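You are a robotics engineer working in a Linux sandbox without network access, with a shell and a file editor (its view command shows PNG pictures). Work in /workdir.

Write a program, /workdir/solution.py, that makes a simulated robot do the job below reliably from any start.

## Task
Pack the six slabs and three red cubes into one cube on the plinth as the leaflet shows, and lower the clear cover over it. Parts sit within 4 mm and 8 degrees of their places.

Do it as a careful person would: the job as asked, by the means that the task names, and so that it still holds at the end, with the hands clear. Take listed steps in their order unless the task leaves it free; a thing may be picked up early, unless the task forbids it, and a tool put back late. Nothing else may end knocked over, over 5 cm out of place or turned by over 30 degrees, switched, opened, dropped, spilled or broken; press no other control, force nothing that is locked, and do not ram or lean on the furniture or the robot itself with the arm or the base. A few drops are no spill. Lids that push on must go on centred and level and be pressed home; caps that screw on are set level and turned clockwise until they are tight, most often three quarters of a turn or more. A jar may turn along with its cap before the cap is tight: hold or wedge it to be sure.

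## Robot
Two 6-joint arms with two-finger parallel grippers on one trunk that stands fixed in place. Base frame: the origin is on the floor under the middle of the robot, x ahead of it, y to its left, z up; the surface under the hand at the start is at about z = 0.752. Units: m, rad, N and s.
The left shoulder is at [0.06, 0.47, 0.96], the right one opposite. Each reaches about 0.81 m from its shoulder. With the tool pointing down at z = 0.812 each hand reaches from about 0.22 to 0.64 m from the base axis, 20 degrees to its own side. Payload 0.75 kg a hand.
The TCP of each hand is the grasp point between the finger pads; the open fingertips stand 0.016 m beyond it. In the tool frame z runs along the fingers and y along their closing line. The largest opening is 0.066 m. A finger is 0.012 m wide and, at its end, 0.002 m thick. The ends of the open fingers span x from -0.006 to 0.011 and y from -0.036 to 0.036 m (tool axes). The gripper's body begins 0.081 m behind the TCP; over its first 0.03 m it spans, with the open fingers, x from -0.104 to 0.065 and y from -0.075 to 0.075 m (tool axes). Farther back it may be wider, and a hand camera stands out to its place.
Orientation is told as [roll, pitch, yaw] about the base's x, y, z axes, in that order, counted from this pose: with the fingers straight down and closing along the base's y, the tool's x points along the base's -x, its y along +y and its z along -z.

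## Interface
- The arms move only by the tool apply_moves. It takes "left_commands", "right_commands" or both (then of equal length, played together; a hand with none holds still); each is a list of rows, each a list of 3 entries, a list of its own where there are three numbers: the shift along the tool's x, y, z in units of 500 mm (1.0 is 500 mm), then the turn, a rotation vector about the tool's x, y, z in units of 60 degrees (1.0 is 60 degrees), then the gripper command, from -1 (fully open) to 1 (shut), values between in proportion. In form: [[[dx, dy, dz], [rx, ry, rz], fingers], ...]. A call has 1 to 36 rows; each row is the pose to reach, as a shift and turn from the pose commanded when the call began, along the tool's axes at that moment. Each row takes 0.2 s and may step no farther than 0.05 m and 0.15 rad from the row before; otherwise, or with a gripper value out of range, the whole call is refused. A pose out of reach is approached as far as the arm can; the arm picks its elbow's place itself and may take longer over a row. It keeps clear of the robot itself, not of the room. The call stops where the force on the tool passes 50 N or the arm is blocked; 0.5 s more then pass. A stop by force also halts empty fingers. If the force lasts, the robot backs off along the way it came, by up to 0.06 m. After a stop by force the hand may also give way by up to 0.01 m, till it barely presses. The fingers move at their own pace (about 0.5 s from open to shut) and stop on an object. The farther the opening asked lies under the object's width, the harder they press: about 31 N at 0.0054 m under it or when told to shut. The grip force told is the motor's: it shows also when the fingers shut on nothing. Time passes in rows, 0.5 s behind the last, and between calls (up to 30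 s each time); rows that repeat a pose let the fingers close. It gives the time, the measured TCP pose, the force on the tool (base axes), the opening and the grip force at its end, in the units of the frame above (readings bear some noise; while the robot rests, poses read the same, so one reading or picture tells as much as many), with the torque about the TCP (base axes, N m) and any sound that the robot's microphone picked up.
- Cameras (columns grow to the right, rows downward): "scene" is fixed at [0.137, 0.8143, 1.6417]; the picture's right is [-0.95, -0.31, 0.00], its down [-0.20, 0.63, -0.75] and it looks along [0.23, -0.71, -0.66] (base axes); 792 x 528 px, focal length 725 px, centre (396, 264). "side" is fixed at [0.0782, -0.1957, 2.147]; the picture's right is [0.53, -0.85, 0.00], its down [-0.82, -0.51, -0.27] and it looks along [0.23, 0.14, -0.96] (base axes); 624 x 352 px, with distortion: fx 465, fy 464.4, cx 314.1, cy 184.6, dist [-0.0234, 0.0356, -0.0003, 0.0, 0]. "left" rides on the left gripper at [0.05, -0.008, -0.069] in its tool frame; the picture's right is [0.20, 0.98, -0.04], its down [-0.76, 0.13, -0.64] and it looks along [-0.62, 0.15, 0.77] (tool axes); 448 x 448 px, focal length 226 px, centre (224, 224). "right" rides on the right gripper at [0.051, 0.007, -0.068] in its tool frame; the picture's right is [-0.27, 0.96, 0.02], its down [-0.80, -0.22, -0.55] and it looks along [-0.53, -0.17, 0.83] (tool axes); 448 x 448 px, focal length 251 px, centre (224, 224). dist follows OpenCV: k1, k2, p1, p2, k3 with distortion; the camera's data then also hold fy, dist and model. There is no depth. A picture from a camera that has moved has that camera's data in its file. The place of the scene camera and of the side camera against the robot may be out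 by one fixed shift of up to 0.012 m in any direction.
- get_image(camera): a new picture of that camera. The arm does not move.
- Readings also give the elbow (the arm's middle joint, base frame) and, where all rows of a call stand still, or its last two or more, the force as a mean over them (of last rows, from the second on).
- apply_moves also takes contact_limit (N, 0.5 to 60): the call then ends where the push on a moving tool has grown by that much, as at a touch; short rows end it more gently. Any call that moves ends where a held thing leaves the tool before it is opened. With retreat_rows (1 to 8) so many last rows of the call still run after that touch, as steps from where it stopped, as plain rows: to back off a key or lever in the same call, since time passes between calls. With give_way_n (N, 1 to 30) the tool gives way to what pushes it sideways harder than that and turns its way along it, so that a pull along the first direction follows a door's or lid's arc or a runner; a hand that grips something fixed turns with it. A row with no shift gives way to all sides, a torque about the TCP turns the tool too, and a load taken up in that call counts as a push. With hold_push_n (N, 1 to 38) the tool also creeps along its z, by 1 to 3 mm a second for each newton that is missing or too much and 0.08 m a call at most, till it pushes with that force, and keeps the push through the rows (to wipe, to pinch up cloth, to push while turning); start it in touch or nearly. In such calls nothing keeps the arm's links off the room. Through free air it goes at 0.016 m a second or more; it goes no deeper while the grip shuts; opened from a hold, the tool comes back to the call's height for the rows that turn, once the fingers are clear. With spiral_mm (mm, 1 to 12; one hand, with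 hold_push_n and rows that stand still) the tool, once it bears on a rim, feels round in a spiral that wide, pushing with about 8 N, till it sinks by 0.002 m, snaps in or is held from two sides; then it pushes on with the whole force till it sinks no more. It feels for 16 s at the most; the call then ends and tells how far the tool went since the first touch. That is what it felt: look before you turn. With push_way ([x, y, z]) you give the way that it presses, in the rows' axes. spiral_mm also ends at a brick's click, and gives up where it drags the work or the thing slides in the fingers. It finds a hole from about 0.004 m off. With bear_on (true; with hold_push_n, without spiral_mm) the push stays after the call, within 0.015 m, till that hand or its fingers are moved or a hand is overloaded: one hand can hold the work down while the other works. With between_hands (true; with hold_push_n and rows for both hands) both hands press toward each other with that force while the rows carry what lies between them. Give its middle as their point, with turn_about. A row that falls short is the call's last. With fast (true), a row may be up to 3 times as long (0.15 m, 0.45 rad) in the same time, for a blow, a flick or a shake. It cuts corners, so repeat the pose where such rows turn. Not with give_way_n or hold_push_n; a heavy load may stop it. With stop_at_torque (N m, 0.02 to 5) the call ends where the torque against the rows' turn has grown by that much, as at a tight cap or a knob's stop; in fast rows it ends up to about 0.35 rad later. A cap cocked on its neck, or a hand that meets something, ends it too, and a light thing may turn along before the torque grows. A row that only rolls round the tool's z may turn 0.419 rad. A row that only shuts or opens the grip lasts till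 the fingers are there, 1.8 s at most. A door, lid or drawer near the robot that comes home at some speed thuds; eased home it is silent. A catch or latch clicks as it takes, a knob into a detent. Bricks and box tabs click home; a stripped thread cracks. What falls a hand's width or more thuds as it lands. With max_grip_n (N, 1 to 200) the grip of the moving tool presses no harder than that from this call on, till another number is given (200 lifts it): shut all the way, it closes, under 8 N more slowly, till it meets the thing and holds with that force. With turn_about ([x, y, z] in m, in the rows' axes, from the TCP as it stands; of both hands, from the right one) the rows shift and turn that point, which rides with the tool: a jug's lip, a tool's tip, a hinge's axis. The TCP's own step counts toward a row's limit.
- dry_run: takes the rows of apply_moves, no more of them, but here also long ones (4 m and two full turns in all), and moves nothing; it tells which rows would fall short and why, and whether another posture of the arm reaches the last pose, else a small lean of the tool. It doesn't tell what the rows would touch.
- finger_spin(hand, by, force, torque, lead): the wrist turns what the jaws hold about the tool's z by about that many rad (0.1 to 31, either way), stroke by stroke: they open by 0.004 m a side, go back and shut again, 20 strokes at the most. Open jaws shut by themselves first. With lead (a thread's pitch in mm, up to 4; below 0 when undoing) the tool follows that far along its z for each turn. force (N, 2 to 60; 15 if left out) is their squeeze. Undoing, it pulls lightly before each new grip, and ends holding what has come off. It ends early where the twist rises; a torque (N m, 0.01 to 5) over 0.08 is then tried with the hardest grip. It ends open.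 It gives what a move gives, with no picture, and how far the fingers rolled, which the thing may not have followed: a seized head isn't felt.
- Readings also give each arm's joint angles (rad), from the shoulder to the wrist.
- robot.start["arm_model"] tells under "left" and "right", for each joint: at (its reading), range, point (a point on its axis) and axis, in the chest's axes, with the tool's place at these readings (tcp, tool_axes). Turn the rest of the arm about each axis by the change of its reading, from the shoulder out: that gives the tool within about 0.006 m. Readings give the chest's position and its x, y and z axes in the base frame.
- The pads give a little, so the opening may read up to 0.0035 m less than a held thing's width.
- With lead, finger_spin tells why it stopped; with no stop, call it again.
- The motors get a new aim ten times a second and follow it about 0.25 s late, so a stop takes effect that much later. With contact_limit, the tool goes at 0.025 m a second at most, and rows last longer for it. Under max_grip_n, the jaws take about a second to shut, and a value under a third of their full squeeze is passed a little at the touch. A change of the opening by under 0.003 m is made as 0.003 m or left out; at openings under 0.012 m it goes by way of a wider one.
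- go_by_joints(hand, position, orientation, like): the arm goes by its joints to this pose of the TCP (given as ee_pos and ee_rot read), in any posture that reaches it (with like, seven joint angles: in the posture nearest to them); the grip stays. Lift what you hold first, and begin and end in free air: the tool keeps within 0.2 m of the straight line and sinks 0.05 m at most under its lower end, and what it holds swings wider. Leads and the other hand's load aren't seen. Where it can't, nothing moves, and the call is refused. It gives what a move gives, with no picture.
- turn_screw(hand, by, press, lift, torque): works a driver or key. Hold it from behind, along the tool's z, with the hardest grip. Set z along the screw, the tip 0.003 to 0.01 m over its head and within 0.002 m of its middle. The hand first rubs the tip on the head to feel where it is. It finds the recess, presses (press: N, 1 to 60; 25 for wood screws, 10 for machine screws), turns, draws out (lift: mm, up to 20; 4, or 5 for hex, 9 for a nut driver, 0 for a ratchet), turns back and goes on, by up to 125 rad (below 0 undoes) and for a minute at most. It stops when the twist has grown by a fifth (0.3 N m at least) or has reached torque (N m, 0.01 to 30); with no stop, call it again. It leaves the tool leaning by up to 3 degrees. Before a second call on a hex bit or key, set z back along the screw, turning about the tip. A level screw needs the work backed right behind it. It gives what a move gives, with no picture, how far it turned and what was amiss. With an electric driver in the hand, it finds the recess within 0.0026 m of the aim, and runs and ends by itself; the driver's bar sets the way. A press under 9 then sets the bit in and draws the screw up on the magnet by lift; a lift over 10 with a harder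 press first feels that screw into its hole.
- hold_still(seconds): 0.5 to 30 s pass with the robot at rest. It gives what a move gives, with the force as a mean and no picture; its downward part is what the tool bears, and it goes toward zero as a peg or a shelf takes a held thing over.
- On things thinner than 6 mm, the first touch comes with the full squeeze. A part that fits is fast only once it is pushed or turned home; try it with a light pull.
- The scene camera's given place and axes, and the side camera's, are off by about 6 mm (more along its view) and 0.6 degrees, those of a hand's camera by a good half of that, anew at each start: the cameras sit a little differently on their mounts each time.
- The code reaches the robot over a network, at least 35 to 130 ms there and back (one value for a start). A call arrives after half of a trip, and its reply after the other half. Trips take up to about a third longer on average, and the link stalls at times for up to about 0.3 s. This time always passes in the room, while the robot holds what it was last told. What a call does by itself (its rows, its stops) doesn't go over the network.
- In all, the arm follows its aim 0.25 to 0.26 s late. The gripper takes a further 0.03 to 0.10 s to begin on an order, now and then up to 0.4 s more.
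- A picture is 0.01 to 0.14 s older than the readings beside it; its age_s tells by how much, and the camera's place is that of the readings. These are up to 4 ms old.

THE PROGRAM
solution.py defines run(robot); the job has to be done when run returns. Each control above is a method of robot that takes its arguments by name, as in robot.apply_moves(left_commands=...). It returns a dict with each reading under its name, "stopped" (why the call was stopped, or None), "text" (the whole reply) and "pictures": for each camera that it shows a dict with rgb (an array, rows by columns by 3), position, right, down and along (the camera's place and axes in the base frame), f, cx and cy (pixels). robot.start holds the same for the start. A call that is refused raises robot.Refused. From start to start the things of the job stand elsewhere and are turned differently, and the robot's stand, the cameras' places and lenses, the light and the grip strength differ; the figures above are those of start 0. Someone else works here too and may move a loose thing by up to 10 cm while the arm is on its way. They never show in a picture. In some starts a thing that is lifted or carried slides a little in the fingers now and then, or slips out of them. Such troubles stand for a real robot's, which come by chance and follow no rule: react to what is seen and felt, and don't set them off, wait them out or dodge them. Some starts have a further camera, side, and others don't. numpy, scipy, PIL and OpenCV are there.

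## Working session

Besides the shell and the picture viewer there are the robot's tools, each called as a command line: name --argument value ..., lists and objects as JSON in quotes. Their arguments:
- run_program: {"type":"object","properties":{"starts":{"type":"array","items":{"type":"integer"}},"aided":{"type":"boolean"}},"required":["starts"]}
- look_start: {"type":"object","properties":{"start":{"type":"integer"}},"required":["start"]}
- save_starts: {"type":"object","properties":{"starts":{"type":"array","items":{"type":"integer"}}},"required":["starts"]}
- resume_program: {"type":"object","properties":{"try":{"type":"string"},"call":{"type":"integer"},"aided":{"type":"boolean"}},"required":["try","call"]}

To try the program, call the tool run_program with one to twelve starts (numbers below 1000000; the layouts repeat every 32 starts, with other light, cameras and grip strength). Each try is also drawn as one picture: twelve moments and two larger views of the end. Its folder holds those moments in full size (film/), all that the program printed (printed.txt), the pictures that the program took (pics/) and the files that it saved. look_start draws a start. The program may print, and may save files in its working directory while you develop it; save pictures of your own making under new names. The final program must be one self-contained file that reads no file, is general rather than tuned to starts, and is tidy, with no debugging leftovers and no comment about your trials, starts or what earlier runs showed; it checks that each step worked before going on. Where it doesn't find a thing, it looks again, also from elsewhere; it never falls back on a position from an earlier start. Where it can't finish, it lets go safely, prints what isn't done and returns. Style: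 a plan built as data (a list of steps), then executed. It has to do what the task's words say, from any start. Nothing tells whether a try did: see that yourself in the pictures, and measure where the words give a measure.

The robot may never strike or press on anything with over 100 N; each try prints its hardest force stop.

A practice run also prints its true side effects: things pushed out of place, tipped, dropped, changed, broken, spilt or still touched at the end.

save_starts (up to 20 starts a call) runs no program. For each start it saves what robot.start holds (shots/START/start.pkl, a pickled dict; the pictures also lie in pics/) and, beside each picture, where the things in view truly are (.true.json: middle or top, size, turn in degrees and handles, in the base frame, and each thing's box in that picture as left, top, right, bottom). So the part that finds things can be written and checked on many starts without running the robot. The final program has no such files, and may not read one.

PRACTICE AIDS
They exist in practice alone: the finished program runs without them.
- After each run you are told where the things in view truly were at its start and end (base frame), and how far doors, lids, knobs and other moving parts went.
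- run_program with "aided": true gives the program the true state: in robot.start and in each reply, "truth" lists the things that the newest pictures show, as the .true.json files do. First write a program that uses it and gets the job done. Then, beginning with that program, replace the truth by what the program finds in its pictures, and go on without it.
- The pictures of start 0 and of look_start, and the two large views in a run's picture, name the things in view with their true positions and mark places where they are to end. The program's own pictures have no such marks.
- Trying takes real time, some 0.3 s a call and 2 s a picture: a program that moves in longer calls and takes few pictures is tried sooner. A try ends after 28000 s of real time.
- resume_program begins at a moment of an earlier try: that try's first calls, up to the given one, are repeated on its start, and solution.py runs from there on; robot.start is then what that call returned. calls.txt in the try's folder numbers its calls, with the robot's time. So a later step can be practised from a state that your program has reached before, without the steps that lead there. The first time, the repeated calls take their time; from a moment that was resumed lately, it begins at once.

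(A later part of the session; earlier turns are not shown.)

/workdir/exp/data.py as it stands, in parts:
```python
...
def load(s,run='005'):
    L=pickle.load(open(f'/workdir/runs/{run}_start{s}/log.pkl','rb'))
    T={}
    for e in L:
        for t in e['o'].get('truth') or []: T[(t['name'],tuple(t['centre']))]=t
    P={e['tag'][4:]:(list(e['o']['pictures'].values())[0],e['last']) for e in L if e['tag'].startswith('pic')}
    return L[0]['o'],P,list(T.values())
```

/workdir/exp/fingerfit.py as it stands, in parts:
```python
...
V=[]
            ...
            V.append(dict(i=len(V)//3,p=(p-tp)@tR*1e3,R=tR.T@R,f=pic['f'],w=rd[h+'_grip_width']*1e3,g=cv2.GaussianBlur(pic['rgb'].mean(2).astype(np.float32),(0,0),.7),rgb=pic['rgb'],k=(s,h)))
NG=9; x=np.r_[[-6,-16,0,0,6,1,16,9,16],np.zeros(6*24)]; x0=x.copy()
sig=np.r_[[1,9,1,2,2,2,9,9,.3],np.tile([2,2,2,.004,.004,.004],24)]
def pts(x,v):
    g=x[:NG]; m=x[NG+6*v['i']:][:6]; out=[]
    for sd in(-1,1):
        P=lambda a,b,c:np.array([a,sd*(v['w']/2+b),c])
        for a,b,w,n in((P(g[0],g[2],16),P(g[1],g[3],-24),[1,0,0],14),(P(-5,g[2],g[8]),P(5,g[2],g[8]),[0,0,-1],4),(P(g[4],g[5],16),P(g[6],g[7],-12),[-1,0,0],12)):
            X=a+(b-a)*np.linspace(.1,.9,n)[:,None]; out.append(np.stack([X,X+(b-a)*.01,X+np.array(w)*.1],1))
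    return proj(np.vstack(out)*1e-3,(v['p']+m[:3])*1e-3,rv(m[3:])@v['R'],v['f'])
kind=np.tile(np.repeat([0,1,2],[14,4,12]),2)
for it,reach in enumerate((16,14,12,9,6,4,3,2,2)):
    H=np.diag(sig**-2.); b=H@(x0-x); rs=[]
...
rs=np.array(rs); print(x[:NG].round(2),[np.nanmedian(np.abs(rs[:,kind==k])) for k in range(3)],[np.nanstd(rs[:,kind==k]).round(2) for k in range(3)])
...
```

View /workdir/tmp/a.png

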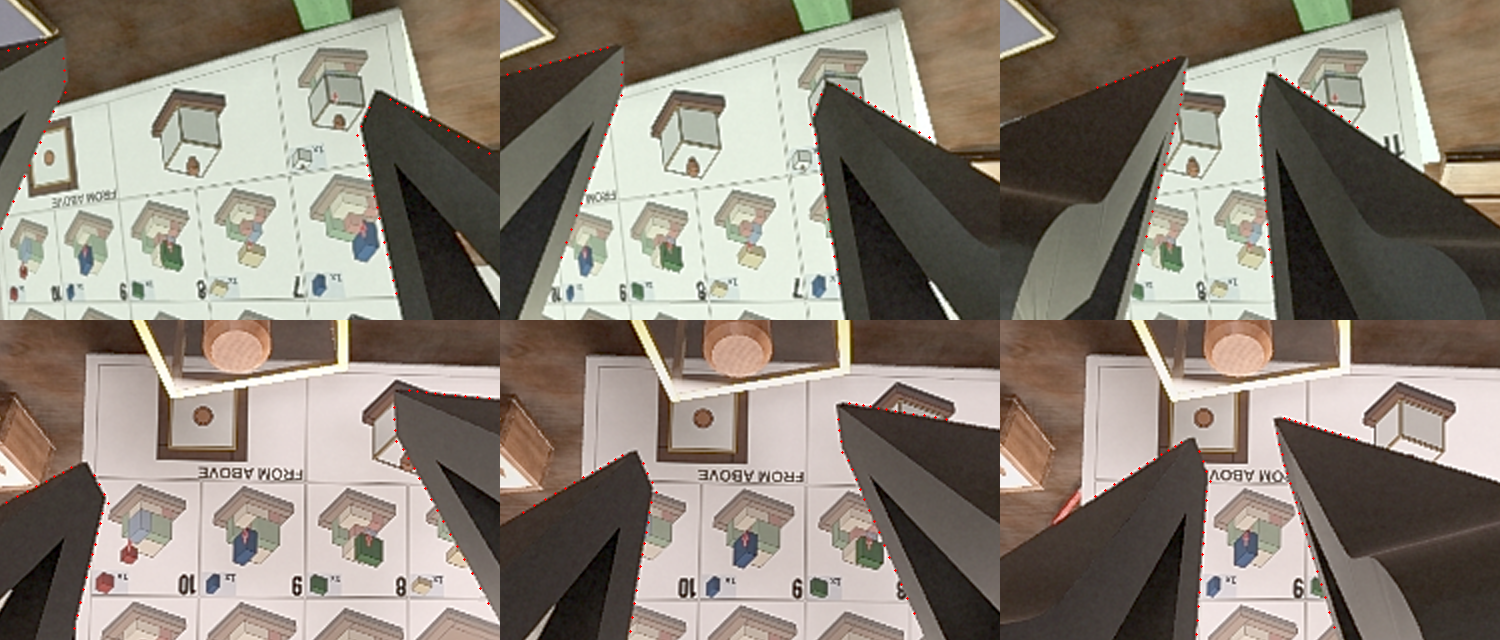

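```bash
cd /workdir; sed -e 's/^NG=9; x=np.r_\[\[-6,-16,0,0,6,1,16,9,16\]/NG=18; x=np.r_[[-4,-16,0,3.5,7,1,13,13,16]*2/' -e 's/^sig=np.r_\[\[1,9,1,2,2,2,9,9,.3\]/sig=np.r_[[3,9,.5,3,3,2,9,9,2]*2/' -e 's/^        P=lambda a,b,c/        g=x[9*(sd>0):][:9]; P=lambda a,b,c/' -e 's/(16,14,12,9,6,4,3,2,2)/(18,16,14,12,9,6,4,4,3,3,2,2,2,1.5)/' exp/fingerfit.py > exp/fingerfit2.py
cat >> exp/fingerfit2.py <<'E'
print(np.nanmedian(rs,0).round(1))
for k in range(3): print(k,[np.nanmedian(rs[k::3][:,(kind==j)&(np.repeat([0,1],30)==sd)]) for sd in (0,1) for j in range(3)])
print(np.nanmean(np.abs(rs).reshape(24,-1),1).round(2))
mo=pickle.load(open('tmp/mounts.pkl','rb')); print(np.array([mo[v['k']][:3]*1e3 for v in V[::3]]).round(1).T); print([round(v['w'],1) for v in V[:18]])
E
python3 exp/fingerfit2.py
```

```text
[ -0.74 -14.97   0.48   4.45   8.95   1.45  14.42  14.11  14.8   -1.03 -14.66  -0.57   3.05   8.72   0.58  14.39  12.85  15.42] [np.float64(0.25), np.float64(0.5), np.float64(0.5)] [np.float64(0.64), np.float64(0.93), np.float64(0.71)]
[[ 2.3  2.2 -2.1 -0.2 -0.4  0.4 -1.2  2.4 -4.9  0.6  4.2 -3.8  0.7 -8.  -0.4 -1.6  2.6 -4.2  0.2  3.9  0.7 -0.7  1.1  1.7]
 [-0.1 -0.2  1.7  0.1 -0.2  4.4  0.6  0.5  1.8  1.4  0.2  2.2  2.4 -1.9 -0.8  0.9 -0.7  0.4  0.4  1.5  0.3 -1.1  1.9  2.5]
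 [-1.4 -0.1  1.3  4.9 -0.2  0.3 -0.7 -3.1  0.1  2.8 -3.8 -0.5  3.3  4.9  0.5  2.6 -3.2  2.7 -2.9 -0.5  2.  -1.6 -0.4 -3.7]]
[2.81825037 1.36422765 2.4823952  0.00071013 0.00065291 0.00085536] [0.57  0.599 0.289 0.325 0.497 0.666 0.496 0.678 0.675 0.568 0.597 0.287 0.321 0.497 0.65  0.491 0.647 0.686 0.506 0.457 0.683 0.004 0.004 0.004]
[ 0.   0.   0.   0.   0.   0.   0.   0.   0.   0.   0.   0.   0.   0.  -1.5 -0.2  0.4  0.2  0.   0.   0.   0.   0.  -0.2  0.   0.   0.   0.   0.   0.   0.   0.   0.   0.   0.   0.   0.   0.   0.   0.   0.   0.   0.
  0.  -1.5 -0.2  0.2  0.2  0.   0.   0.   0.   0.   0.   0.   0.   0.   0.   0.   0. ]
0 [np.float64(0.0), np.float64(0.5), np.float64(0.75), np.float64(0.0), np.float64(0.125), np.float64(0.75)]
1 [np.float64(0.0), np.float64(0.0), np.float64(-0.25), np.float64(0.0), np.float64(-0.25), np.float64(-0.25)]
2 [np.float64(-0.25), np.float64(-0.25), np.float64(-0.25), np.float64(0.0), np.float64(-0.25), np.float64(-0.25)]
[0.51 0.48 0.48 0.38 0.49 0.35 0.65 0.62 0.51 0.58 0.46 0.54 0.71 0.61 0.68 0.37 0.56 0.61 0.46 0.35 0.69 0.59 0.48 0.61]
[[ 1.7  1.6 -2.4 -1.3 -0.2 -0.2 -1.6  3.3 -4.7 -0.5  4.1 -4.  -0.3 -7.5  1.6 -2.5  2.5 -5.1  0.2  2.9  1.3 -1.1 -0.1  0.4]
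 [ 0.6  0.4  2.8  0.3  0.1  4.3  1.6  2.8  2.   1.9  0.6  1.8  3.  -1.9 -1.4  0.9  0.1  1.   1.5  1.4 -0.  -0.7  2.4  2.8]
 [-0.5 -1.3  1.2  1.4  0.   0.1 -0.1 -2.4 -0.8  1.5 -0.8 -0.2  0.7  1.6 -2.1  0.3 -0.8  1.2 -1.3 -0.9  0.3 -0.5  0.6 -1.7]]
[66.1, 42.9, 17.1, 66.1, 42.9, 17.1, 66.0, 43.0, 17.0, 66.0, 43.0, 17.0, 66.0, 42.9, 15.9, 66.0, 42.9, 17.1]
```

```bash
cd /workdir && ls -la . exp src tmp runs | head -120
```

```text
.:
total 52
drwxr-xr-x  9 agent agent 4096 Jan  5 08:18 .
drwxr-xr-x 22 root  root  4096 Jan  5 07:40 ..
drwxr-xr-x  2 agent agent 4096 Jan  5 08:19 exp
-rw-r--r--  1 agent agent  706 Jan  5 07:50 mont.py
drwxr-xr-x  2 agent agent 4096 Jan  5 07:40 pics
drwxr-xr-x 17 agent agent 4096 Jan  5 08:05 runs
drwxr-xr-x 18 agent agent 4096 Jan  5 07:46 shots
-rw-r--r--  1 agent agent 5411 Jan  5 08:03 solution.py
drwxr-xr-x  2 agent agent 4096 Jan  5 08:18 src
drwxr-xr-x  3 agent agent 4096 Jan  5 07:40 start0
drwxr-xr-x  2 agent agent 4096 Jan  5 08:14 tmp

exp:
total 52
drwxr-xr-x 2 agent agent 4096 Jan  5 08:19 .
drwxr-xr-x 9 agent agent 4096 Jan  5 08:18 ..
-rw-r--r-- 1 agent agent 2106 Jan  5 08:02 an2.py
-rw-r--r-- 1 agent agent 1571 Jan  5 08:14 an3.py
-rw-r--r-- 1 agent agent 2472 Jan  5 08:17 an4.py
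-rw-r--r-- 1 agent agent 1847 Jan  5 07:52 base.py
-rw-r--r-- 1 agent agent  421 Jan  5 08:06 data.py
-rw-r--r-- 1 agent agent 2818 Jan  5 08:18 fingerfit.py
-rw-r--r-- 1 agent agent 3228 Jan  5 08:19 fingerfit2.py
-rw-r--r-- 1 agent agent 1434 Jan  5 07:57 jrig.py
-rw-r--r-- 1 agent agent 1199 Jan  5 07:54 kin.py
-rw-r--r-- 1 agent agent 5450 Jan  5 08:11 v0.py

runs:
total 68
drwxr-xr-x 17 agent agent 4096 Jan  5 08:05 .
drwxr-xr-x  9 agent agent 4096 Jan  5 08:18 ..
drwxr-xr-x  3 agent agent 4096 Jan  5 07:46 002_start1
drwxr-xr-x  4 agent agent 4096 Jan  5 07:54 003_start0
drwxr-xr-x  4 agent agent 4096 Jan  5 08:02 004_start2
drwxr-xr-x  4 agent agent 4096 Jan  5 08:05 005_start0
drwxr-xr-x  4 agent agent 4096 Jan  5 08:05 005_start1
drwxr-xr-x  4 agent agent 4096 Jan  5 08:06 005_start10
drwxr-xr-x  4 agent agent 4096 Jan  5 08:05 005_start11
drwxr-xr-x  4 agent agent 4096 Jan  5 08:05 005_start14
drwxr-xr-x  4 agent agent 4096 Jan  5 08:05 005_start2
drwxr-xr-x  4 agent agent 4096 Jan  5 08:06 005_start3
drwxr-xr-x  4 agent agent 4096 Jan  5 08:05 005_start4
drwxr-xr-x  4 agent agent 4096 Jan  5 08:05 005_start5
drwxr-xr-x  4 agent agent 4096 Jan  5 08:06 005_start6
drwxr-xr-x  4 agent agent 4096 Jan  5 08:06 005_start7
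drwxr-xr-x  4 agent agent 4096 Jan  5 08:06 005_start9

src:
total 16
drwxr-xr-x 2 agent agent 4096 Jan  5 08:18 .
drwxr-xr-x 9 agent agent 4096 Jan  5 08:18 ..
-rw-r--r-- 1 agent agent 6479 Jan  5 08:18 a_geometry.py

tmp:
total 156884
drwxr-xr-x 2 agent agent      4096 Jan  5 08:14 .
drwxr-xr-x 9 agent agent      4096 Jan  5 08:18 ..
-rw-r--r-- 1 agent agent   1468228 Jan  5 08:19 a.png
-rw-r--r-- 1 agent agent   2934181 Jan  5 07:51 b.png
-rw-r--r-- 1 agent agent   1918394 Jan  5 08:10 c.png
-rw-r--r-- 1 agent agent      2149 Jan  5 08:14 mounts.pkl
-rw-r--r-- 1 agent agent 154302847 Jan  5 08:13 truecams.pkl
```

```bash
cd /workdir && cat src/a_geometry.py && cat exp/kin.py exp/base.py exp/jrig.py exp/data.py
```

```text
"""Packs the block cube on its plinth as the leaflet shows and lowers the cover over it.

The hand cameras follow the edges of all things of the job, and one Kalman filter holds their
poses together with the errors of the arms. The plinth is drawn into easy reach of both hands,
packed step by step, covered and pushed back. Each step is looked at before the next begins.
"""
import itertools
from collections import namedtuple

import cv2
import numpy as np
from scipy.spatial.transform import Rotation

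MM = 0.001
DEG = np.pi / 180
X, Y, Z = np.eye(3)
FINGERS_DOWN = np.diag([-1.0, 1.0, -1.0])
inverse = np.linalg.inv
norm = np.linalg.norm


class Setback(Exception):
    """A move did not have the wanted result; the step may be tried again."""


# ---------------------------------------------------------------------------------- geometry

def rotation(vector):
    return cv2.Rodrigues(np.asarray(vector, float))[0]


def pose(position=(0, 0, 0), axes=np.eye(3)):
    matrix = np.eye(4)
    matrix[:3, :3], matrix[:3, 3] = axes, position
    return matrix


def carry(matrix, points):
    """Points given in a pose's own frame, in the frame that the pose is given in."""
    return np.asarray(points) @ matrix[:3, :3].T + matrix[:3, 3]


def moved(matrix, shift=(0, 0, 0), turn=(0, 0, 0)):
    """The pose shifted, and turned about its own origin."""
    return pose(matrix[:3, 3] + shift, rotation(turn) @ matrix[:3, :3])


def twist(start, end):
    """The shift and the turn, six numbers, that lead from one pose to another."""
    turn = Rotation.from_matrix(end[:3, :3] @ start[:3, :3].T).as_rotvec()
    return np.r_[end[:3, 3] - start[:3, 3], turn]


def unit(vectors):
    return vectors / np.maximum(norm(vectors, axis=-1, keepdims=True), 1e-12)


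def grid(*values):
    return np.stack(np.meshgrid(*values, indexing="ij"), -1).reshape(-1, len(values))


def box_distance(points, half):
    """Signed distance of points from a box about the origin."""
    beyond = np.abs(points) - half
    return norm(np.maximum(beyond, 0), axis=-1) + np.minimum(beyond.max(-1), 0)


# ------------------------------------------------------------------------------------ shapes
# The kit's proportions; its true size is one common factor, which is measured.

CELL = 24 * MM
PLAY = 0.2 * MM
PLINTH_HALF, PLINTH_HEIGHT = 55 * MM, 24 * MM
RECESS_HALF, RIM_HEIGHT = 36.4 * MM, 4 * MM
COVER_HALF, COVER_HEIGHT, COVER_TRIM = 41.6 * MM, 75.2 * MM, 4 * MM
KNOB_RADIUS, KNOB_TOP = 11.8 * MM, 101.2 * MM
BOARD_HALF, BOARD_BORDER = np.array([85, 98, 5.4]) * MM, 5 * MM
FINGERTIP, WIDEST = 16 * MM, 66 * MM

PLAIN, LIGHT, DARK, RED, GREEN, BLUE, GOLD = range(7)
HUES = {"red": RED, "green": GREEN, "blue": BLUE, "cream": PLAIN}

# An edge joins two faces, which leave it along "wing" and "other". "outline" names the contrast
# that it shows against the background, "crease" that of the first face against the second.
Edge = namedtuple("Edge", "start end wing other bevel outline crease")
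Shape = namedtuple("Shape", "edges solids half")


def shape(edges, solids, half):
    return Shape(Edge(*map(np.array, zip(*edges))), np.reshape(solids, (-1, 2, 3)), np.array(half))


def sides(half):
    """For each side of a rectangle: its outward direction and its two ends."""
    for out, along in ((X, Y), (Y, X), (-X, Y), (-Y, X)):
        yield out, (out - along) * half, (out + along) * half


def block_shape(colour, cells):
    half = np.array(cells) * CELL / 2 - PLAY * (X + Y)
    hue, up, bevel = HUES[colour], half * Z, 0.5 * MM
    edges = []
    for out, a, b in sides(half):
        edges.append(Edge(a + up, b + up, -out, -Z, bevel, hue or LIGHT, PLAIN if hue else LIGHT))
        edges.append(Edge(a - up, b - up, -out, Z, bevel, hue, PLAIN))
    for corner in grid((-1, 1), (-1, 1), (0,)):
        edges.append(Edge(corner * half - up, corner * half + up, -corner * X, -corner * Y,
                          bevel, hue, PLAIN))
    return shape(edges, [(np.zeros(3), half)], half)


def plinth_shape():
    half = np.array([PLINTH_HALF, PLINTH_HALF, PLINTH_HEIGHT / 2])
    top, floor, bevel = half * Z, (half[2] - RIM_HEIGHT) * Z, 0.7 * MM
    edges, solids = [], [(-RIM_HEIGHT / 2 * Z, half - RIM_HEIGHT / 2 * Z)]
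    for (out, a, b), (_, c, d) in zip(sides(PLINTH_HALF), sides(RECESS_HALF)):
        edges.append(Edge(a + top, b + top, -out, -Z, bevel, LIGHT, LIGHT))
        edges.append(Edge(c + top, d + top, out, -Z, bevel, PLAIN, LIGHT))
        solids.append(((a + top + d + floor) / 2, np.abs(a + top - d - floor) / 2))
    return shape(edges, solids, half)


def board_shape():
    top, edges = BOARD_HALF * Z, []
    for (out, a, b), (_, c, d) in zip(sides(BOARD_HALF), sides(BOARD_HALF - BOARD_BORDER)):
        edges.append(Edge(a + top, b + top, -out, -Z, 0.7 * MM, LIGHT, LIGHT))
        edges.append(Edge(c + top, d + top, out, out, 0, LIGHT, LIGHT))
    return shape(edges, [(np.zeros(3), BOARD_HALF)], BOARD_HALF)


def cover_shape():
    """The gold trim round the top and along the corners; only the knob hides anything."""
    half = np.array([COVER_HALF, COVER_HALF, COVER_HEIGHT / 2])
    top, edges = half * Z, []
    for (out, a, b), (_, c, d) in zip(sides(COVER_HALF), sides(COVER_HALF - COVER_TRIM)):
        edges.append(Edge(a + top, b + top, -out, -Z, 0, GOLD, LIGHT))
        edges.append(Edge(c + top, d + top, out, out, 0, GOLD, GOLD))
    knob = np.array([KNOB_RADIUS, KNOB_RADIUS, (KNOB_TOP - COVER_HEIGHT) / 2])
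    return shape(edges, [(top + knob * Z, knob)], half)


def finger_shape(opening):
    """The straight edges near the fingertips, in the tool's frame."""
    edges = []
    for side in (-1, 1):
        def point(x, y, z):
            return np.array([x * MM, side * (opening / 2 + y * MM), z * MM])
        out = side * Y
        edges += [Edge(point(-6.0, 0, 16), point(-16.0, 0, -24), X, X, 0, DARK, DARK),
                  Edge(point(-6.0, 0, 16), point(6.0, 0, 16), -Z, out, 0, DARK, PLAIN),
                  Edge(point(6.0, 1.0, 16), point(16.0, 9.0, -12), -X, -X, 0, DARK, DARK)]
    return shape(edges, [], np.zeros(3))


def finger_points(opening, side, depths):
    """Points on the surface of one finger, at these distances behind its tip."""
    across, out, depth = grid((-1, -0.5, 0, 0.5, 1), (0, 1), depths).T
    half_width = 6 * MM + np.where(across > 0, 0.36, 0.25) * depth
    thickness = 2 * MM + 0.42 * depth
    return np.c_[across * half_width, side * (opening / 2 + out * thickness), FINGERTIP - depth]

import numpy as np
from scipy.spatial.transform import Rotation as Rot
J6=[0,1,3,4,5,6]
def rv(v): return Rot.from_rotvec(v).as_matrix()
def lg(R): return Rot.from_matrix(R).as_rotvec()
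class Kin:
    def __init__(s,start,h):
        m=start['arm_model'][h]; c=np.array(start['chest position']); A=np.array(start['chest axes']).T
        s.at=np.array(m['at'])[J6]; s.pt=np.array(m['point'])[J6]@A.T+c; s.ax=np.array(m['axis'])[J6]@A.T
        s.ax/=np.linalg.norm(s.ax,axis=1)[:,None]
        s.tcp=A@np.array(m['tcp'])+c; s.R=Rot.from_matrix(A@np.array(m['tool_axes']).T).as_matrix()
    def fk(s,q,jac=False):
        R=np.eye(3); t=np.zeros(3); P=[];A=[]
        for i in range(6):
            P.append(R@s.pt[i]+t); A.append(R@s.ax[i])
            Ri=rv(s.ax[i]*(q[i]-s.at[i])); t=t+R@(s.pt[i]-Ri@s.pt[i]); R=R@Ri
        p=R@s.tcp+t
        if jac: return p,R@s.R,np.vstack([np.cross(A,p-np.array(P)).T,np.array(A).T])
        return p,R@s.R
    def ik(s,p,R,q):
        q=np.array(q,float)
        for _ in range(30):
            a,B,J=s.fk(q,True); e=np.r_[p-a,lg(R@B.T)]
            if np.abs(e).max()<1e-8: break
            q+=np.linalg.solve(J.T@J+1e-8*np.eye(6),J.T@e)
        return q
import numpy as np, pickle, time
from scipy.spatial.transform import Rotation as Rot
DOWN=np.diag([-1.,1,-1])
def rv(v): return Rot.from_rotvec(v).as_matrix()
def lg(R): return Rot.from_matrix(R).as_rotvec()
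def ori(yaw,lean=0.0): return rv([0,0,yaw])@rv([0,-lean,0])@DOWN
class Rig:
    def __init__(s,robot):
        s.r=robot; s.last=robot.start; s.log=[]; s.cmd={}; s.g={}
        for h in('left','right'):
            s.cmd[h]=s.pose(h); s.g[h]=-1.0
        s.rec('start',robot.start)
    def rec(s,tag,o):
        s.last=o if 'left_ee_pos' in o else s.last
        d=dict(o); d['pictures']={c:dict(p) for c,p in (o.get('pictures') or {}).items()} if tag.startswith(('pic','start')) else list((o.get('pictures') or {}).keys())
        s.log.append(dict(tag=tag,o=d,cmd=dict(s.cmd),g=dict(s.g)))
    def pose(s,h):
        return np.array(s.last[h+'_ee_pos']),Rot.from_euler('xyz',s.last[h+'_ee_rot']).as_matrix()@DOWN
    def move(s,h,p=None,R=None,g=None,step=0.03,hold=0,tag='move',**kw):
        p0,R0=s.cmd[h]
        p=p0 if p is None else np.array(p,float); R=R0 if R is None else R
        if g is not None: s.g[h]=g
        d=R0.T@(p-p0); w=lg(R0.T@R)
        n=int(max(1,np.ceil(np.linalg.norm(d)/step),np.ceil(np.linalg.norm(w)/0.12)))
        rows=[[list(d*min(1,k/n)/0.5),list(w*min(1,k/n)/np.radians(60)),s.g[h]] for k in range(1,n+1+hold)]
        o=s.r.apply_moves(**{h+'_commands':rows},**kw)
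        s.cmd[h]=(p,R); s.rec(tag,o)
        q,Q=s.pose(h)
        print(tag,h,'t',o['clock'],'cmd',np.round(p*1000,1),'err',np.round((q-p)*1000,1),np.round(np.degrees(lg(Q@R.T)),2),'F',o[h+'_ft_force'],o[h+'_joint angles'],o[h+'_grip_width'],o['stopped'] or '')
        return o
    def pic(s,c,tag=''):
        o=s.r.get_image(camera=c); s.rec('pic '+c+' '+tag,o); return o
    def save(s): pickle.dump(s.log,open('log.pkl','wb'))
class JRig(Rig):
    def __init__(s,robot):
        s.qc={}; super().__init__(robot); s.K={h:Kin(robot.start,h) for h in('left','right')}
    def rec(s,tag,o):
        super().rec(tag,o); s.log[-1]['qc']={h:q.copy() for h,q in s.qc.items()}; s.log[-1]['last']={k:v for k,v in s.last.items() if k not in('pictures','truth','text','arm_model')}
    def q(s,h): return np.array(s.last[h+'_joint angles'])[J6]
    def home(s,h,p,R):
        o=s.r.go_by_joints(hand=h,position=list(p),orientation=list(Rot.from_matrix(R@DOWN).as_euler('xyz')))
        s.cmd[h]=(np.array(p),R); s.last=o; s.qc[h]=s.K[h].ik(p,R,s.q(h)); s.rec('home '+h,o)
        print('home',h,((s.q(h)-s.qc[h])*1000).round(),o['clock'],o['stopped'])
    def rows(s,h,qs,tag='rows',**kw):
        p0,R0=s.K[h].fk(s.qc[h]); rows=[]
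        for q in qs:
            p,R=s.K[h].fk(q); rows.append([list(R0.T@(p-p0)/0.5),list(lg(R0.T@R)/np.radians(60)),s.g[h]])
        o=s.r.apply_moves(**{h+'_commands':rows},**kw); s.qc[h]=np.array(qs[-1]); s.cmd[h]=(p,R); s.rec(tag,o)
        if o['stopped']: print(tag,o['stopped'])
        return o
    def to(s,h,p,R,tag='to'):
        q0=s.qc[h]; p0,R0=s.K[h].fk(q0); q=q0
        for k in range(1,9): q=s.K[h].ik(p0+(np.array(p)-p0)*k/8,rv(lg(R@R0.T)*k/8)@R0,q)
        n=int(max(1,np.ceil(np.linalg.norm(p-p0)/0.03),np.ceil(np.linalg.norm(lg(R@R0.T))/0.11)))
        return s.rows(h,[q0+(q-q0)*k/n for k in range(1,n+1)],tag+' '+h)
import pickle,numpy as np,glob,json
STARTS=[0,1,2,3,4,5,6,7,9,10,11,14]
def load(s,run='005'):
    L=pickle.load(open(f'/workdir/runs/{run}_start{s}/log.pkl','rb'))
    T={}
    for e in L:
        for t in e['o'].get('truth') or []: T[(t['name'],tuple(t['centre']))]=t
    P={e['tag'][4:]:(list(e['o']['pictures'].values())[0],e['last']) for e in L if e['tag'].startswith('pic')}
    return L[0]['o'],P,list(T.values())
```

```bash
cd /workdir && cat exp/v0.py && cat exp/fingerfit2.py && tail -40 solution.py && cat mont.py
```

```text
# quick per-view camera fit against the truth, to learn the arm's error structure
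import numpy as np, cv2, itertools
from scipy.spatial.transform import Rotation as Rot
from kin import *
from data import *
def chans(rgb):
    L=np.log(rgb.astype(np.float32)+20); r,g,b=L[...,0],L[...,1],L[...,2]
    return dict(red=r-g,green=g-(r+b)/2,blue=(b-r)*.7,light=(r+g+b)/6)
def box_edges(h):
    E=[]
    for a in range(3):
        b,c=(a+1)%3,(a+2)%3
        for s,t in itertools.product((-1,1),repeat=2):
            n1=np.eye(3)[b]*s; n2=np.eye(3)[c]*t; m=(n1+n2)*(h-.0003); d=np.eye(3)[a]*h[a]
            E.append((m-d,m+d,n1,n2))
    return E
def bodies(T):
    B=[]
    k=np.mean([t['size'][0]/.11 for t in T if 'plinth' in t['name']]+[t['size'][2]/.1012 for t in T if 'cover' in t['name']])
    for t in T:
        n=t['name']
        if t.get('tilt',1)%90: continue
        if 'slab' in n or n=='red cube' or 'plinth' in n or 'board' in n:
            h=np.array(t['size'])/2
            if 'plinth' in n: h=np.array([.055,.055,.012])*k
            E=box_edges(h); c=n.split()[0]
            if c not in('red','green','blue'): c='light'; E=[e for e in E if e[2][2]+e[3][2]>.5]
            B.append(dict(n=n,c=c,p=np.array(t['centre']),R=rv([0,0,np.radians(t['yaw'])]),h=h,E=E))
    return B
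def proj(X,p,R,f): Y=(X-p)@R; return Y[...,:2]/np.maximum(Y[...,2:],.01)*f+223.5
def samp(im,uv): 
    s=uv.shape[:-1]; uv=uv.astype(np.float32).reshape(s[0],-1,2); o=cv2.remap(im,uv,None,cv2.INTER_LINEAR,borderMode=cv2.BORDER_CONSTANT); return o.reshape(s+im.shape[2:])
def fmask(p,R,f,tp,tR,w):
    m=np.ones((448,448),np.float32)
    for s in(-1,1):
        P=np.array([[x,s*(w/2+y),z] for z,xs,ys in[(.016,(-.006,.006),(0,.003)),(-.045,(-.018,.02),(0,.035))] for x in xs for y in ys])
        cv2.fillConvexPoly(m,cv2.convexHull(proj(P@tR.T+tp,p,R,f).astype(np.int32)),0)
    return cv2.erode(m,np.ones((21,21)))
def points(B,p):
    X=[];D=[];N=[];C=[]
    for b in B:
        for a,e,n1,n2 in b['E']:
            v=(p-b['p'])@b['R']-(a+e)/2; f1,f2=v@n1>0,v@n2>0
            if not(f1 or f2) or (f1 and f2 and b['c']!='light'): continue
            n=int(np.clip(np.linalg.norm(e-a)/.006,4,14)); x=a+(e-a)*np.linspace(.12,.88,n)[:,None]
            X+=list(x@b['R'].T+b['p']); D+=[b['R']@(e-a)/np.linalg.norm(e-a)]*n; C+=[b['c']]*n
            N+=[b['R']@((n1+n2)*[1,1,0] if b['c']=='light' else n2 if f1 else n1)]*n
    X,D,N,C=map(np.array,(X,D,N,C)); ok=np.ones(len(X),bool)
    for b in B:
        o=(p-b['p'])@b['R']; d=(X-p)@b['R']; h=b['h']-.001
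        t1,t2=(-h-o)/d,(h-o)/d; lo=np.minimum(t1,t2).max(1); hi=np.maximum(t1,t2).min(1); ok&=~((lo<hi)&(lo<.99)&(hi>0))
    return X[ok],D[ok],N[ok],C[ok]
def fit(pic,rd,h,B,rng=np.random.default_rng(0)):
    p=pic['position'].copy(); R=Rot.from_matrix(np.array([pic['right'],pic['down'],pic['along']]).T).as_matrix(); f=pic['f']
    tp=np.array(rd[h+'_ee_pos']); tR=Rot.from_euler('xyz',rd[h+'_ee_rot']).as_matrix()@np.diag([-1,1,-1])
    m=fmask(p,R,f,tp,tR,rd[h+'_grip_width']); ch=chans(pic['rgb']); t=tp.copy(); Q=np.eye(3)
    cov=np.diag([.007]*3+[.04]*3)**2
    for sig in (8,6,5,4,3,3,2,2,1.5,0,0,0):
        X,D,N,C=points(B,p); uv=proj(X,p,R,f); ok=(np.abs(uv-224)<240).all(1); X,D,N,C,uv=X[ok],D[ok],N[ok],C[ok],uv[ok]
        d=proj(X+D*1e-4,p,R,f)-uv; n=np.c_[d[:,1],-d[:,0]]/np.linalg.norm(d,axis=1)[:,None]; n*=np.sign(((proj(X+N*1e-4,p,R,f)-uv)*n).sum(1))[:,None]
        J=np.stack([(proj(X-1e-5*(np.eye(3)[i] if i<3 else np.cross(np.eye(3)[i-3],X-t)),p,R,f)-uv)/1e-5 for i in range(6)],-1)
        if sig:
            th=rng.multivariate_normal(np.zeros(6),cov,1200); U=uv[:,None]+(J@th.T).transpose(0,2,1); S=np.zeros(len(th))
            for c in set(C):
                g=cv2.GaussianBlur(ch[c],(0,0),.8); G=np.dstack([cv2.Sobel(g,-1,1,0),cv2.Sobel(g,-1,0,1)])/8; a=np.linalg.norm(G,axis=2,keepdims=True); G=G*a/(a*a+.03**2)*m[...,None]
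                k=np.round(np.arctan2(n[:,1],n[:,0])/np.pi*6).astype(int)%12
                for o in set(k[C==c]):
                    e=cv2.GaussianBlur(np.maximum(0,-G@np.float32([np.cos(o*np.pi/6),np.sin(o*np.pi/6)]))**4,(0,0),sig); S+=samp(e,U[(C==c)&(k==o)]).sum(0)
            el=th[np.argsort(-S)[:25]]; x=el.mean(0); cov=np.cov(el.T)*1.2+cov*.1
        else:
            s=np.arange(-3,3.01,.25); U=uv[:,None]+n[:,None]*s[:,None]; im=cv2.GaussianBlur(pic['rgb'].astype(np.float32),(0,0),.7)
            g=np.linalg.norm(samp(im,U+n[:,None]*.5)-samp(im,U-n[:,None]*.5),axis=2); r=s[g.argmax(1)]; w0=(g.max(1)>6)*(np.abs(r)<3)*(samp(m,uv[:,None])[:,0]>.99)*(np.abs(uv-224)<218).all(1)
            A=np.einsum('ni,nij->nj',n,J); x=np.zeros(6)
            for _ in range(6):
                w=w0/(1+((r-A@x)/.8)**2); H=A.T@(A*w[:,None])+np.diag([1e4]*3+[1e2]*3); x=np.linalg.solve(H,A.T@(w*r))
            q=w.sum()/max(1,w0.sum())
        dR=rv(x[3:]); p=t+x[:3]+dR@(p-t); t=t+x[:3]; R=dR@R; Q=dR@Q
    return dict(p=p,R=R,err=np.r_[t-tp,lg(Q)],q=q,n=w0.sum(),H=H,tp=tp,tR=tR,m=m)
if __name__=='__main__':
    np.set_printoptions(suppress=True,linewidth=200); out={}
    for s in STARTS:
        st,P,T=load(s); B=bodies(T)
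        for tag,(pic,rd) in P.items():
            if 'survey' in tag: out[s,tag]=r=fit(pic,rd,tag.split()[0],B)
            if 'survey' in tag and s in(0,3): print(s,tag,(r['err'][:3]*1000).round(1),np.degrees(r['err'][3:]).round(1),round(r['q'],2),r['n'])
    pickle.dump(out,open('tmp/truecams.pkl','wb'))
import sys; sys.path.insert(0,'exp')
from v0 import *; from mont import mont
np.set_printoptions(suppress=True,linewidth=220)
V=[]
for s in STARTS:
    st,P,T=load(s)
    for h in('left','right'):
        for k in range(3):
            pic,rd=P[f'{h} fingers {k}']; p=pic['position']; R=np.array([pic['right'],pic['down'],pic['along']]).T
            tp=np.array(rd[h+'_ee_pos']); tR=Rot.from_euler('xyz',rd[h+'_ee_rot']).as_matrix()@np.diag([-1,1,-1])
            V.append(dict(i=len(V)//3,p=(p-tp)@tR*1e3,R=tR.T@R,f=pic['f'],w=rd[h+'_grip_width']*1e3,g=cv2.GaussianBlur(pic['rgb'].mean(2).astype(np.float32),(0,0),.7),rgb=pic['rgb'],k=(s,h)))
NG=18; x=np.r_[[-4,-16,0,3.5,7,1,13,13,16]*2,np.zeros(6*24)]; x0=x.copy()
sig=np.r_[[3,9,.5,3,3,2,9,9,2]*2,np.tile([2,2,2,.004,.004,.004],24)]
def pts(x,v):
    g=x[:NG]; m=x[NG+6*v['i']:][:6]; out=[]
    for sd in(-1,1):
        g=x[9*(sd>0):][:9]; P=lambda a,b,c:np.array([a,sd*(v['w']/2+b),c])
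        for a,b,w,n in((P(g[0],g[2],16),P(g[1],g[3],-24),[1,0,0],14),(P(-5,g[2],g[8]),P(5,g[2],g[8]),[0,0,-1],4),(P(g[4],g[5],16),P(g[6],g[7],-12),[-1,0,0],12)):
            X=a+(b-a)*np.linspace(.1,.9,n)[:,None]; out.append(np.stack([X,X+(b-a)*.01,X+np.array(w)*.1],1))
    return proj(np.vstack(out)*1e-3,(v['p']+m[:3])*1e-3,rv(m[3:])@v['R'],v['f'])
kind=np.tile(np.repeat([0,1,2],[14,4,12]),2)
for it,reach in enumerate((18,16,14,12,9,6,4,4,3,3,2,2,2,1.5)):
    H=np.diag(sig**-2.); b=H@(x0-x); rs=[]
    for v in V:
        U=pts(x,v); uv=U[:,0]; d=U[:,1]-uv; n=np.c_[d[:,1],-d[:,0]]/np.linalg.norm(d,axis=1)[:,None]; n*=-np.sign(((U[:,2]-uv)*n).sum(1))[:,None]
        s=np.arange(-reach,reach+.01,.25); W=uv[:,None]+n[:,None]*s[:,None]; a=samp(v['g'],W-n[:,None]*.5); g=(samp(v['g'],W+n[:,None]*.5)-a)/(1+(samp(v['g'],W-n[:,None]*5)/100)**2)
        r=s[g.argmax(1)]; ok=(g.max(1)>6)&(np.abs(uv-224)<205).all(1)&((kind!=1)|((np.repeat([-1,1],30)*(np.repeat([-1,1],30)*v['w']/2-v['p'][1])>8)&(it>2)))
        A=np.zeros((len(uv),len(x)))
        for j in list(range(NG))+list(range(NG+6*v['i'],NG+6*v['i']+6)):
            e=x.copy(); e[j]+=1e-4; A[:,j]=((pts(e,v)[:,0]-uv)*n).sum(1)/1e-4
        w=ok/(1+(r/(reach/3))**2)/4; H+=A.T@(A*w[:,None]); b+=A.T@(w*r); rs.append(np.where(ok,r,np.nan))
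    x=x+np.linalg.solve(H,b)
rs=np.array(rs); print(x[:NG].round(2),[np.nanmedian(np.abs(rs[:,kind==k])) for k in range(3)],[np.nanstd(rs[:,kind==k]).round(2) for k in range(3)])
M=x[NG:].reshape(-1,6); print(M[:,:3].round(1).T); print(M.std(0),np.sqrt(np.diag(np.linalg.inv(H)))[:NG+6].round(3))
ims=[]
for v in [V[i] for i in(0,1,2,45,46,47)]:
    im=cv2.resize((255*(v['rgb'][...,::-1]/255.)**.6).astype(np.uint8),None,fx=2,fy=2,interpolation=cv2.INTER_CUBIC)
    for u in pts(x,v)[:,0]: cv2.circle(im,tuple((u*2+.5).round().astype(int)),1,(0,0,255),-1)
    ims.append(im[280:600,200:700])
mont(ims,3,'tmp/a.png')
print(np.nanmedian(rs,0).round(1))
for k in range(3): print(k,[np.nanmedian(rs[k::3][:,(kind==j)&(np.repeat([0,1],30)==sd)]) for sd in (0,1) for j in range(3)])
print(np.nanmean(np.abs(rs).reshape(24,-1),1).round(2))
mo=pickle.load(open('tmp/mounts.pkl','rb')); print(np.array([mo[v['k']][:3]*1e3 for v in V[::3]]).round(1).T); print([round(v['w'],1) for v in V[:18]])
            if np.abs(e).max()<1e-8: break
            q+=np.linalg.solve(J.T@J+1e-8*np.eye(6),J.T@e)
        return q
class JRig(Rig):
    def __init__(s,robot):
        s.qc={}; super().__init__(robot); s.K={h:Kin(robot.start,h) for h in('left','right')}
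    def rec(s,tag,o):
        super().rec(tag,o); s.log[-1]['qc']={h:q.copy() for h,q in s.qc.items()}; s.log[-1]['last']={k:v for k,v in s.last.items() if k not in('pictures','truth','text','arm_model')}
    def q(s,h): return np.array(s.last[h+'_joint angles'])[J6]
    def home(s,h,p,R):
        o=s.r.go_by_joints(hand=h,position=list(p),orientation=list(Rot.from_matrix(R@DOWN).as_euler('xyz')))
        s.cmd[h]=(np.array(p),R); s.last=o; s.qc[h]=s.K[h].ik(p,R,s.q(h)); s.rec('home '+h,o)
        print('home',h,((s.q(h)-s.qc[h])*1000).round(),o['clock'],o['stopped'])
    def rows(s,h,qs,tag='rows',**kw):
        p0,R0=s.K[h].fk(s.qc[h]); rows=[]
        for q in qs:
            p,R=s.K[h].fk(q); rows.append([list(R0.T@(p-p0)/0.5),list(lg(R0.T@R)/np.radians(60)),s.g[h]])
        o=s.r.apply_moves(**{h+'_commands':rows},**kw); s.qc[h]=np.array(qs[-1]); s.cmd[h]=(p,R); s.rec(tag,o)
        if o['stopped']: print(tag,o['stopped'])
        return o
    def to(s,h,p,R,tag='to'):
        q0=s.qc[h]; p0,R0=s.K[h].fk(q0); q=q0
        for k in range(1,9): q=s.K[h].ik(p0+(np.array(p)-p0)*k/8,rv(lg(R@R0.T)*k/8)@R0,q)
        n=int(max(1,np.ceil(np.linalg.norm(p-p0)/0.03),np.ceil(np.linalg.norm(lg(R@R0.T))/0.11)))
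        return s.rows(h,[q0+(q-q0)*k/n for k in range(1,n+1)],tag+' '+h)
def run(robot):
    g=JRig(robot); D=np.radians
    def go(h,p,y,l=0):
        s=1 if h=='left' else -1
        g.to(h,[p[0],p[1]*s,p[2]+0.05],ori(D(y*s),D(l))); g.to(h,[p[0],p[1]*s,p[2]+0.004],ori(D(y*s),D(l)))
    try:
        g.home('right',[0.33,-0.45,1.02],ori(0)); g.home('left',[0.33,0.45,1.02],ori(0)); g.pic('scene','parked')
        for h in('left','right'):
            for k,(p,y,l) in enumerate([((.42,.25,.96),-30,0),((.47,.22,.95),0,0),((.48,.25,.94),-90,0),((.47,.17,.94),60,0),((.38,.08,.96),-45,0),((.38,.03,.93),0,0),((.40,.06,.91),-100,0),((.42,.03,.88),-50,10)]):
                go(h,p,y,l); g.pic(h,f'survey {k}')
            go(h,(.52,.08 if h=='left' else .16,.97),-40 if h=='left' else -15,25); g.pic(h,'fingers 0')
            for k,x in enumerate((-0.3,0.5)):
                g.g[h]=x; g.rows(h,[g.qc[h]]*2); g.pic(h,f'fingers {k+1}')
            g.g[h]=-1; go(h,(.33,.45,1.02),0)
    finally: g.save()
import sys, cv2, numpy as np
def mont(ims, cols, out, scale=1.0):
    h=max(i.shape[0] for i in ims); w=max(i.shape[1] for i in ims)
    rows=(len(ims)+cols-1)//cols
    M=np.zeros((rows*h,cols*w,3),np.uint8)
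    for k,i in enumerate(ims):
        M[(k//cols)*h:(k//cols)*h+i.shape[0],(k%cols)*w:(k%cols)*w+i.shape[1]]=i
    if scale!=1: M=cv2.resize(M,None,fx=scale,fy=scale,interpolation=cv2.INTER_AREA if scale<1 else cv2.INTER_CUBIC)
    cv2.imwrite(out,M)
if __name__=='__main__':
    out=sys.argv[1]; cols=int(sys.argv[2]); sc=float(sys.argv[3])
    ims=[]
    for f in sys.argv[4:]:
        i=cv2.imread(f); cv2.putText(i,f[-32:],(3,12),0,0.4,(0,255,255),1); ims.append(i)
    mont(ims,cols,out,sc)
```

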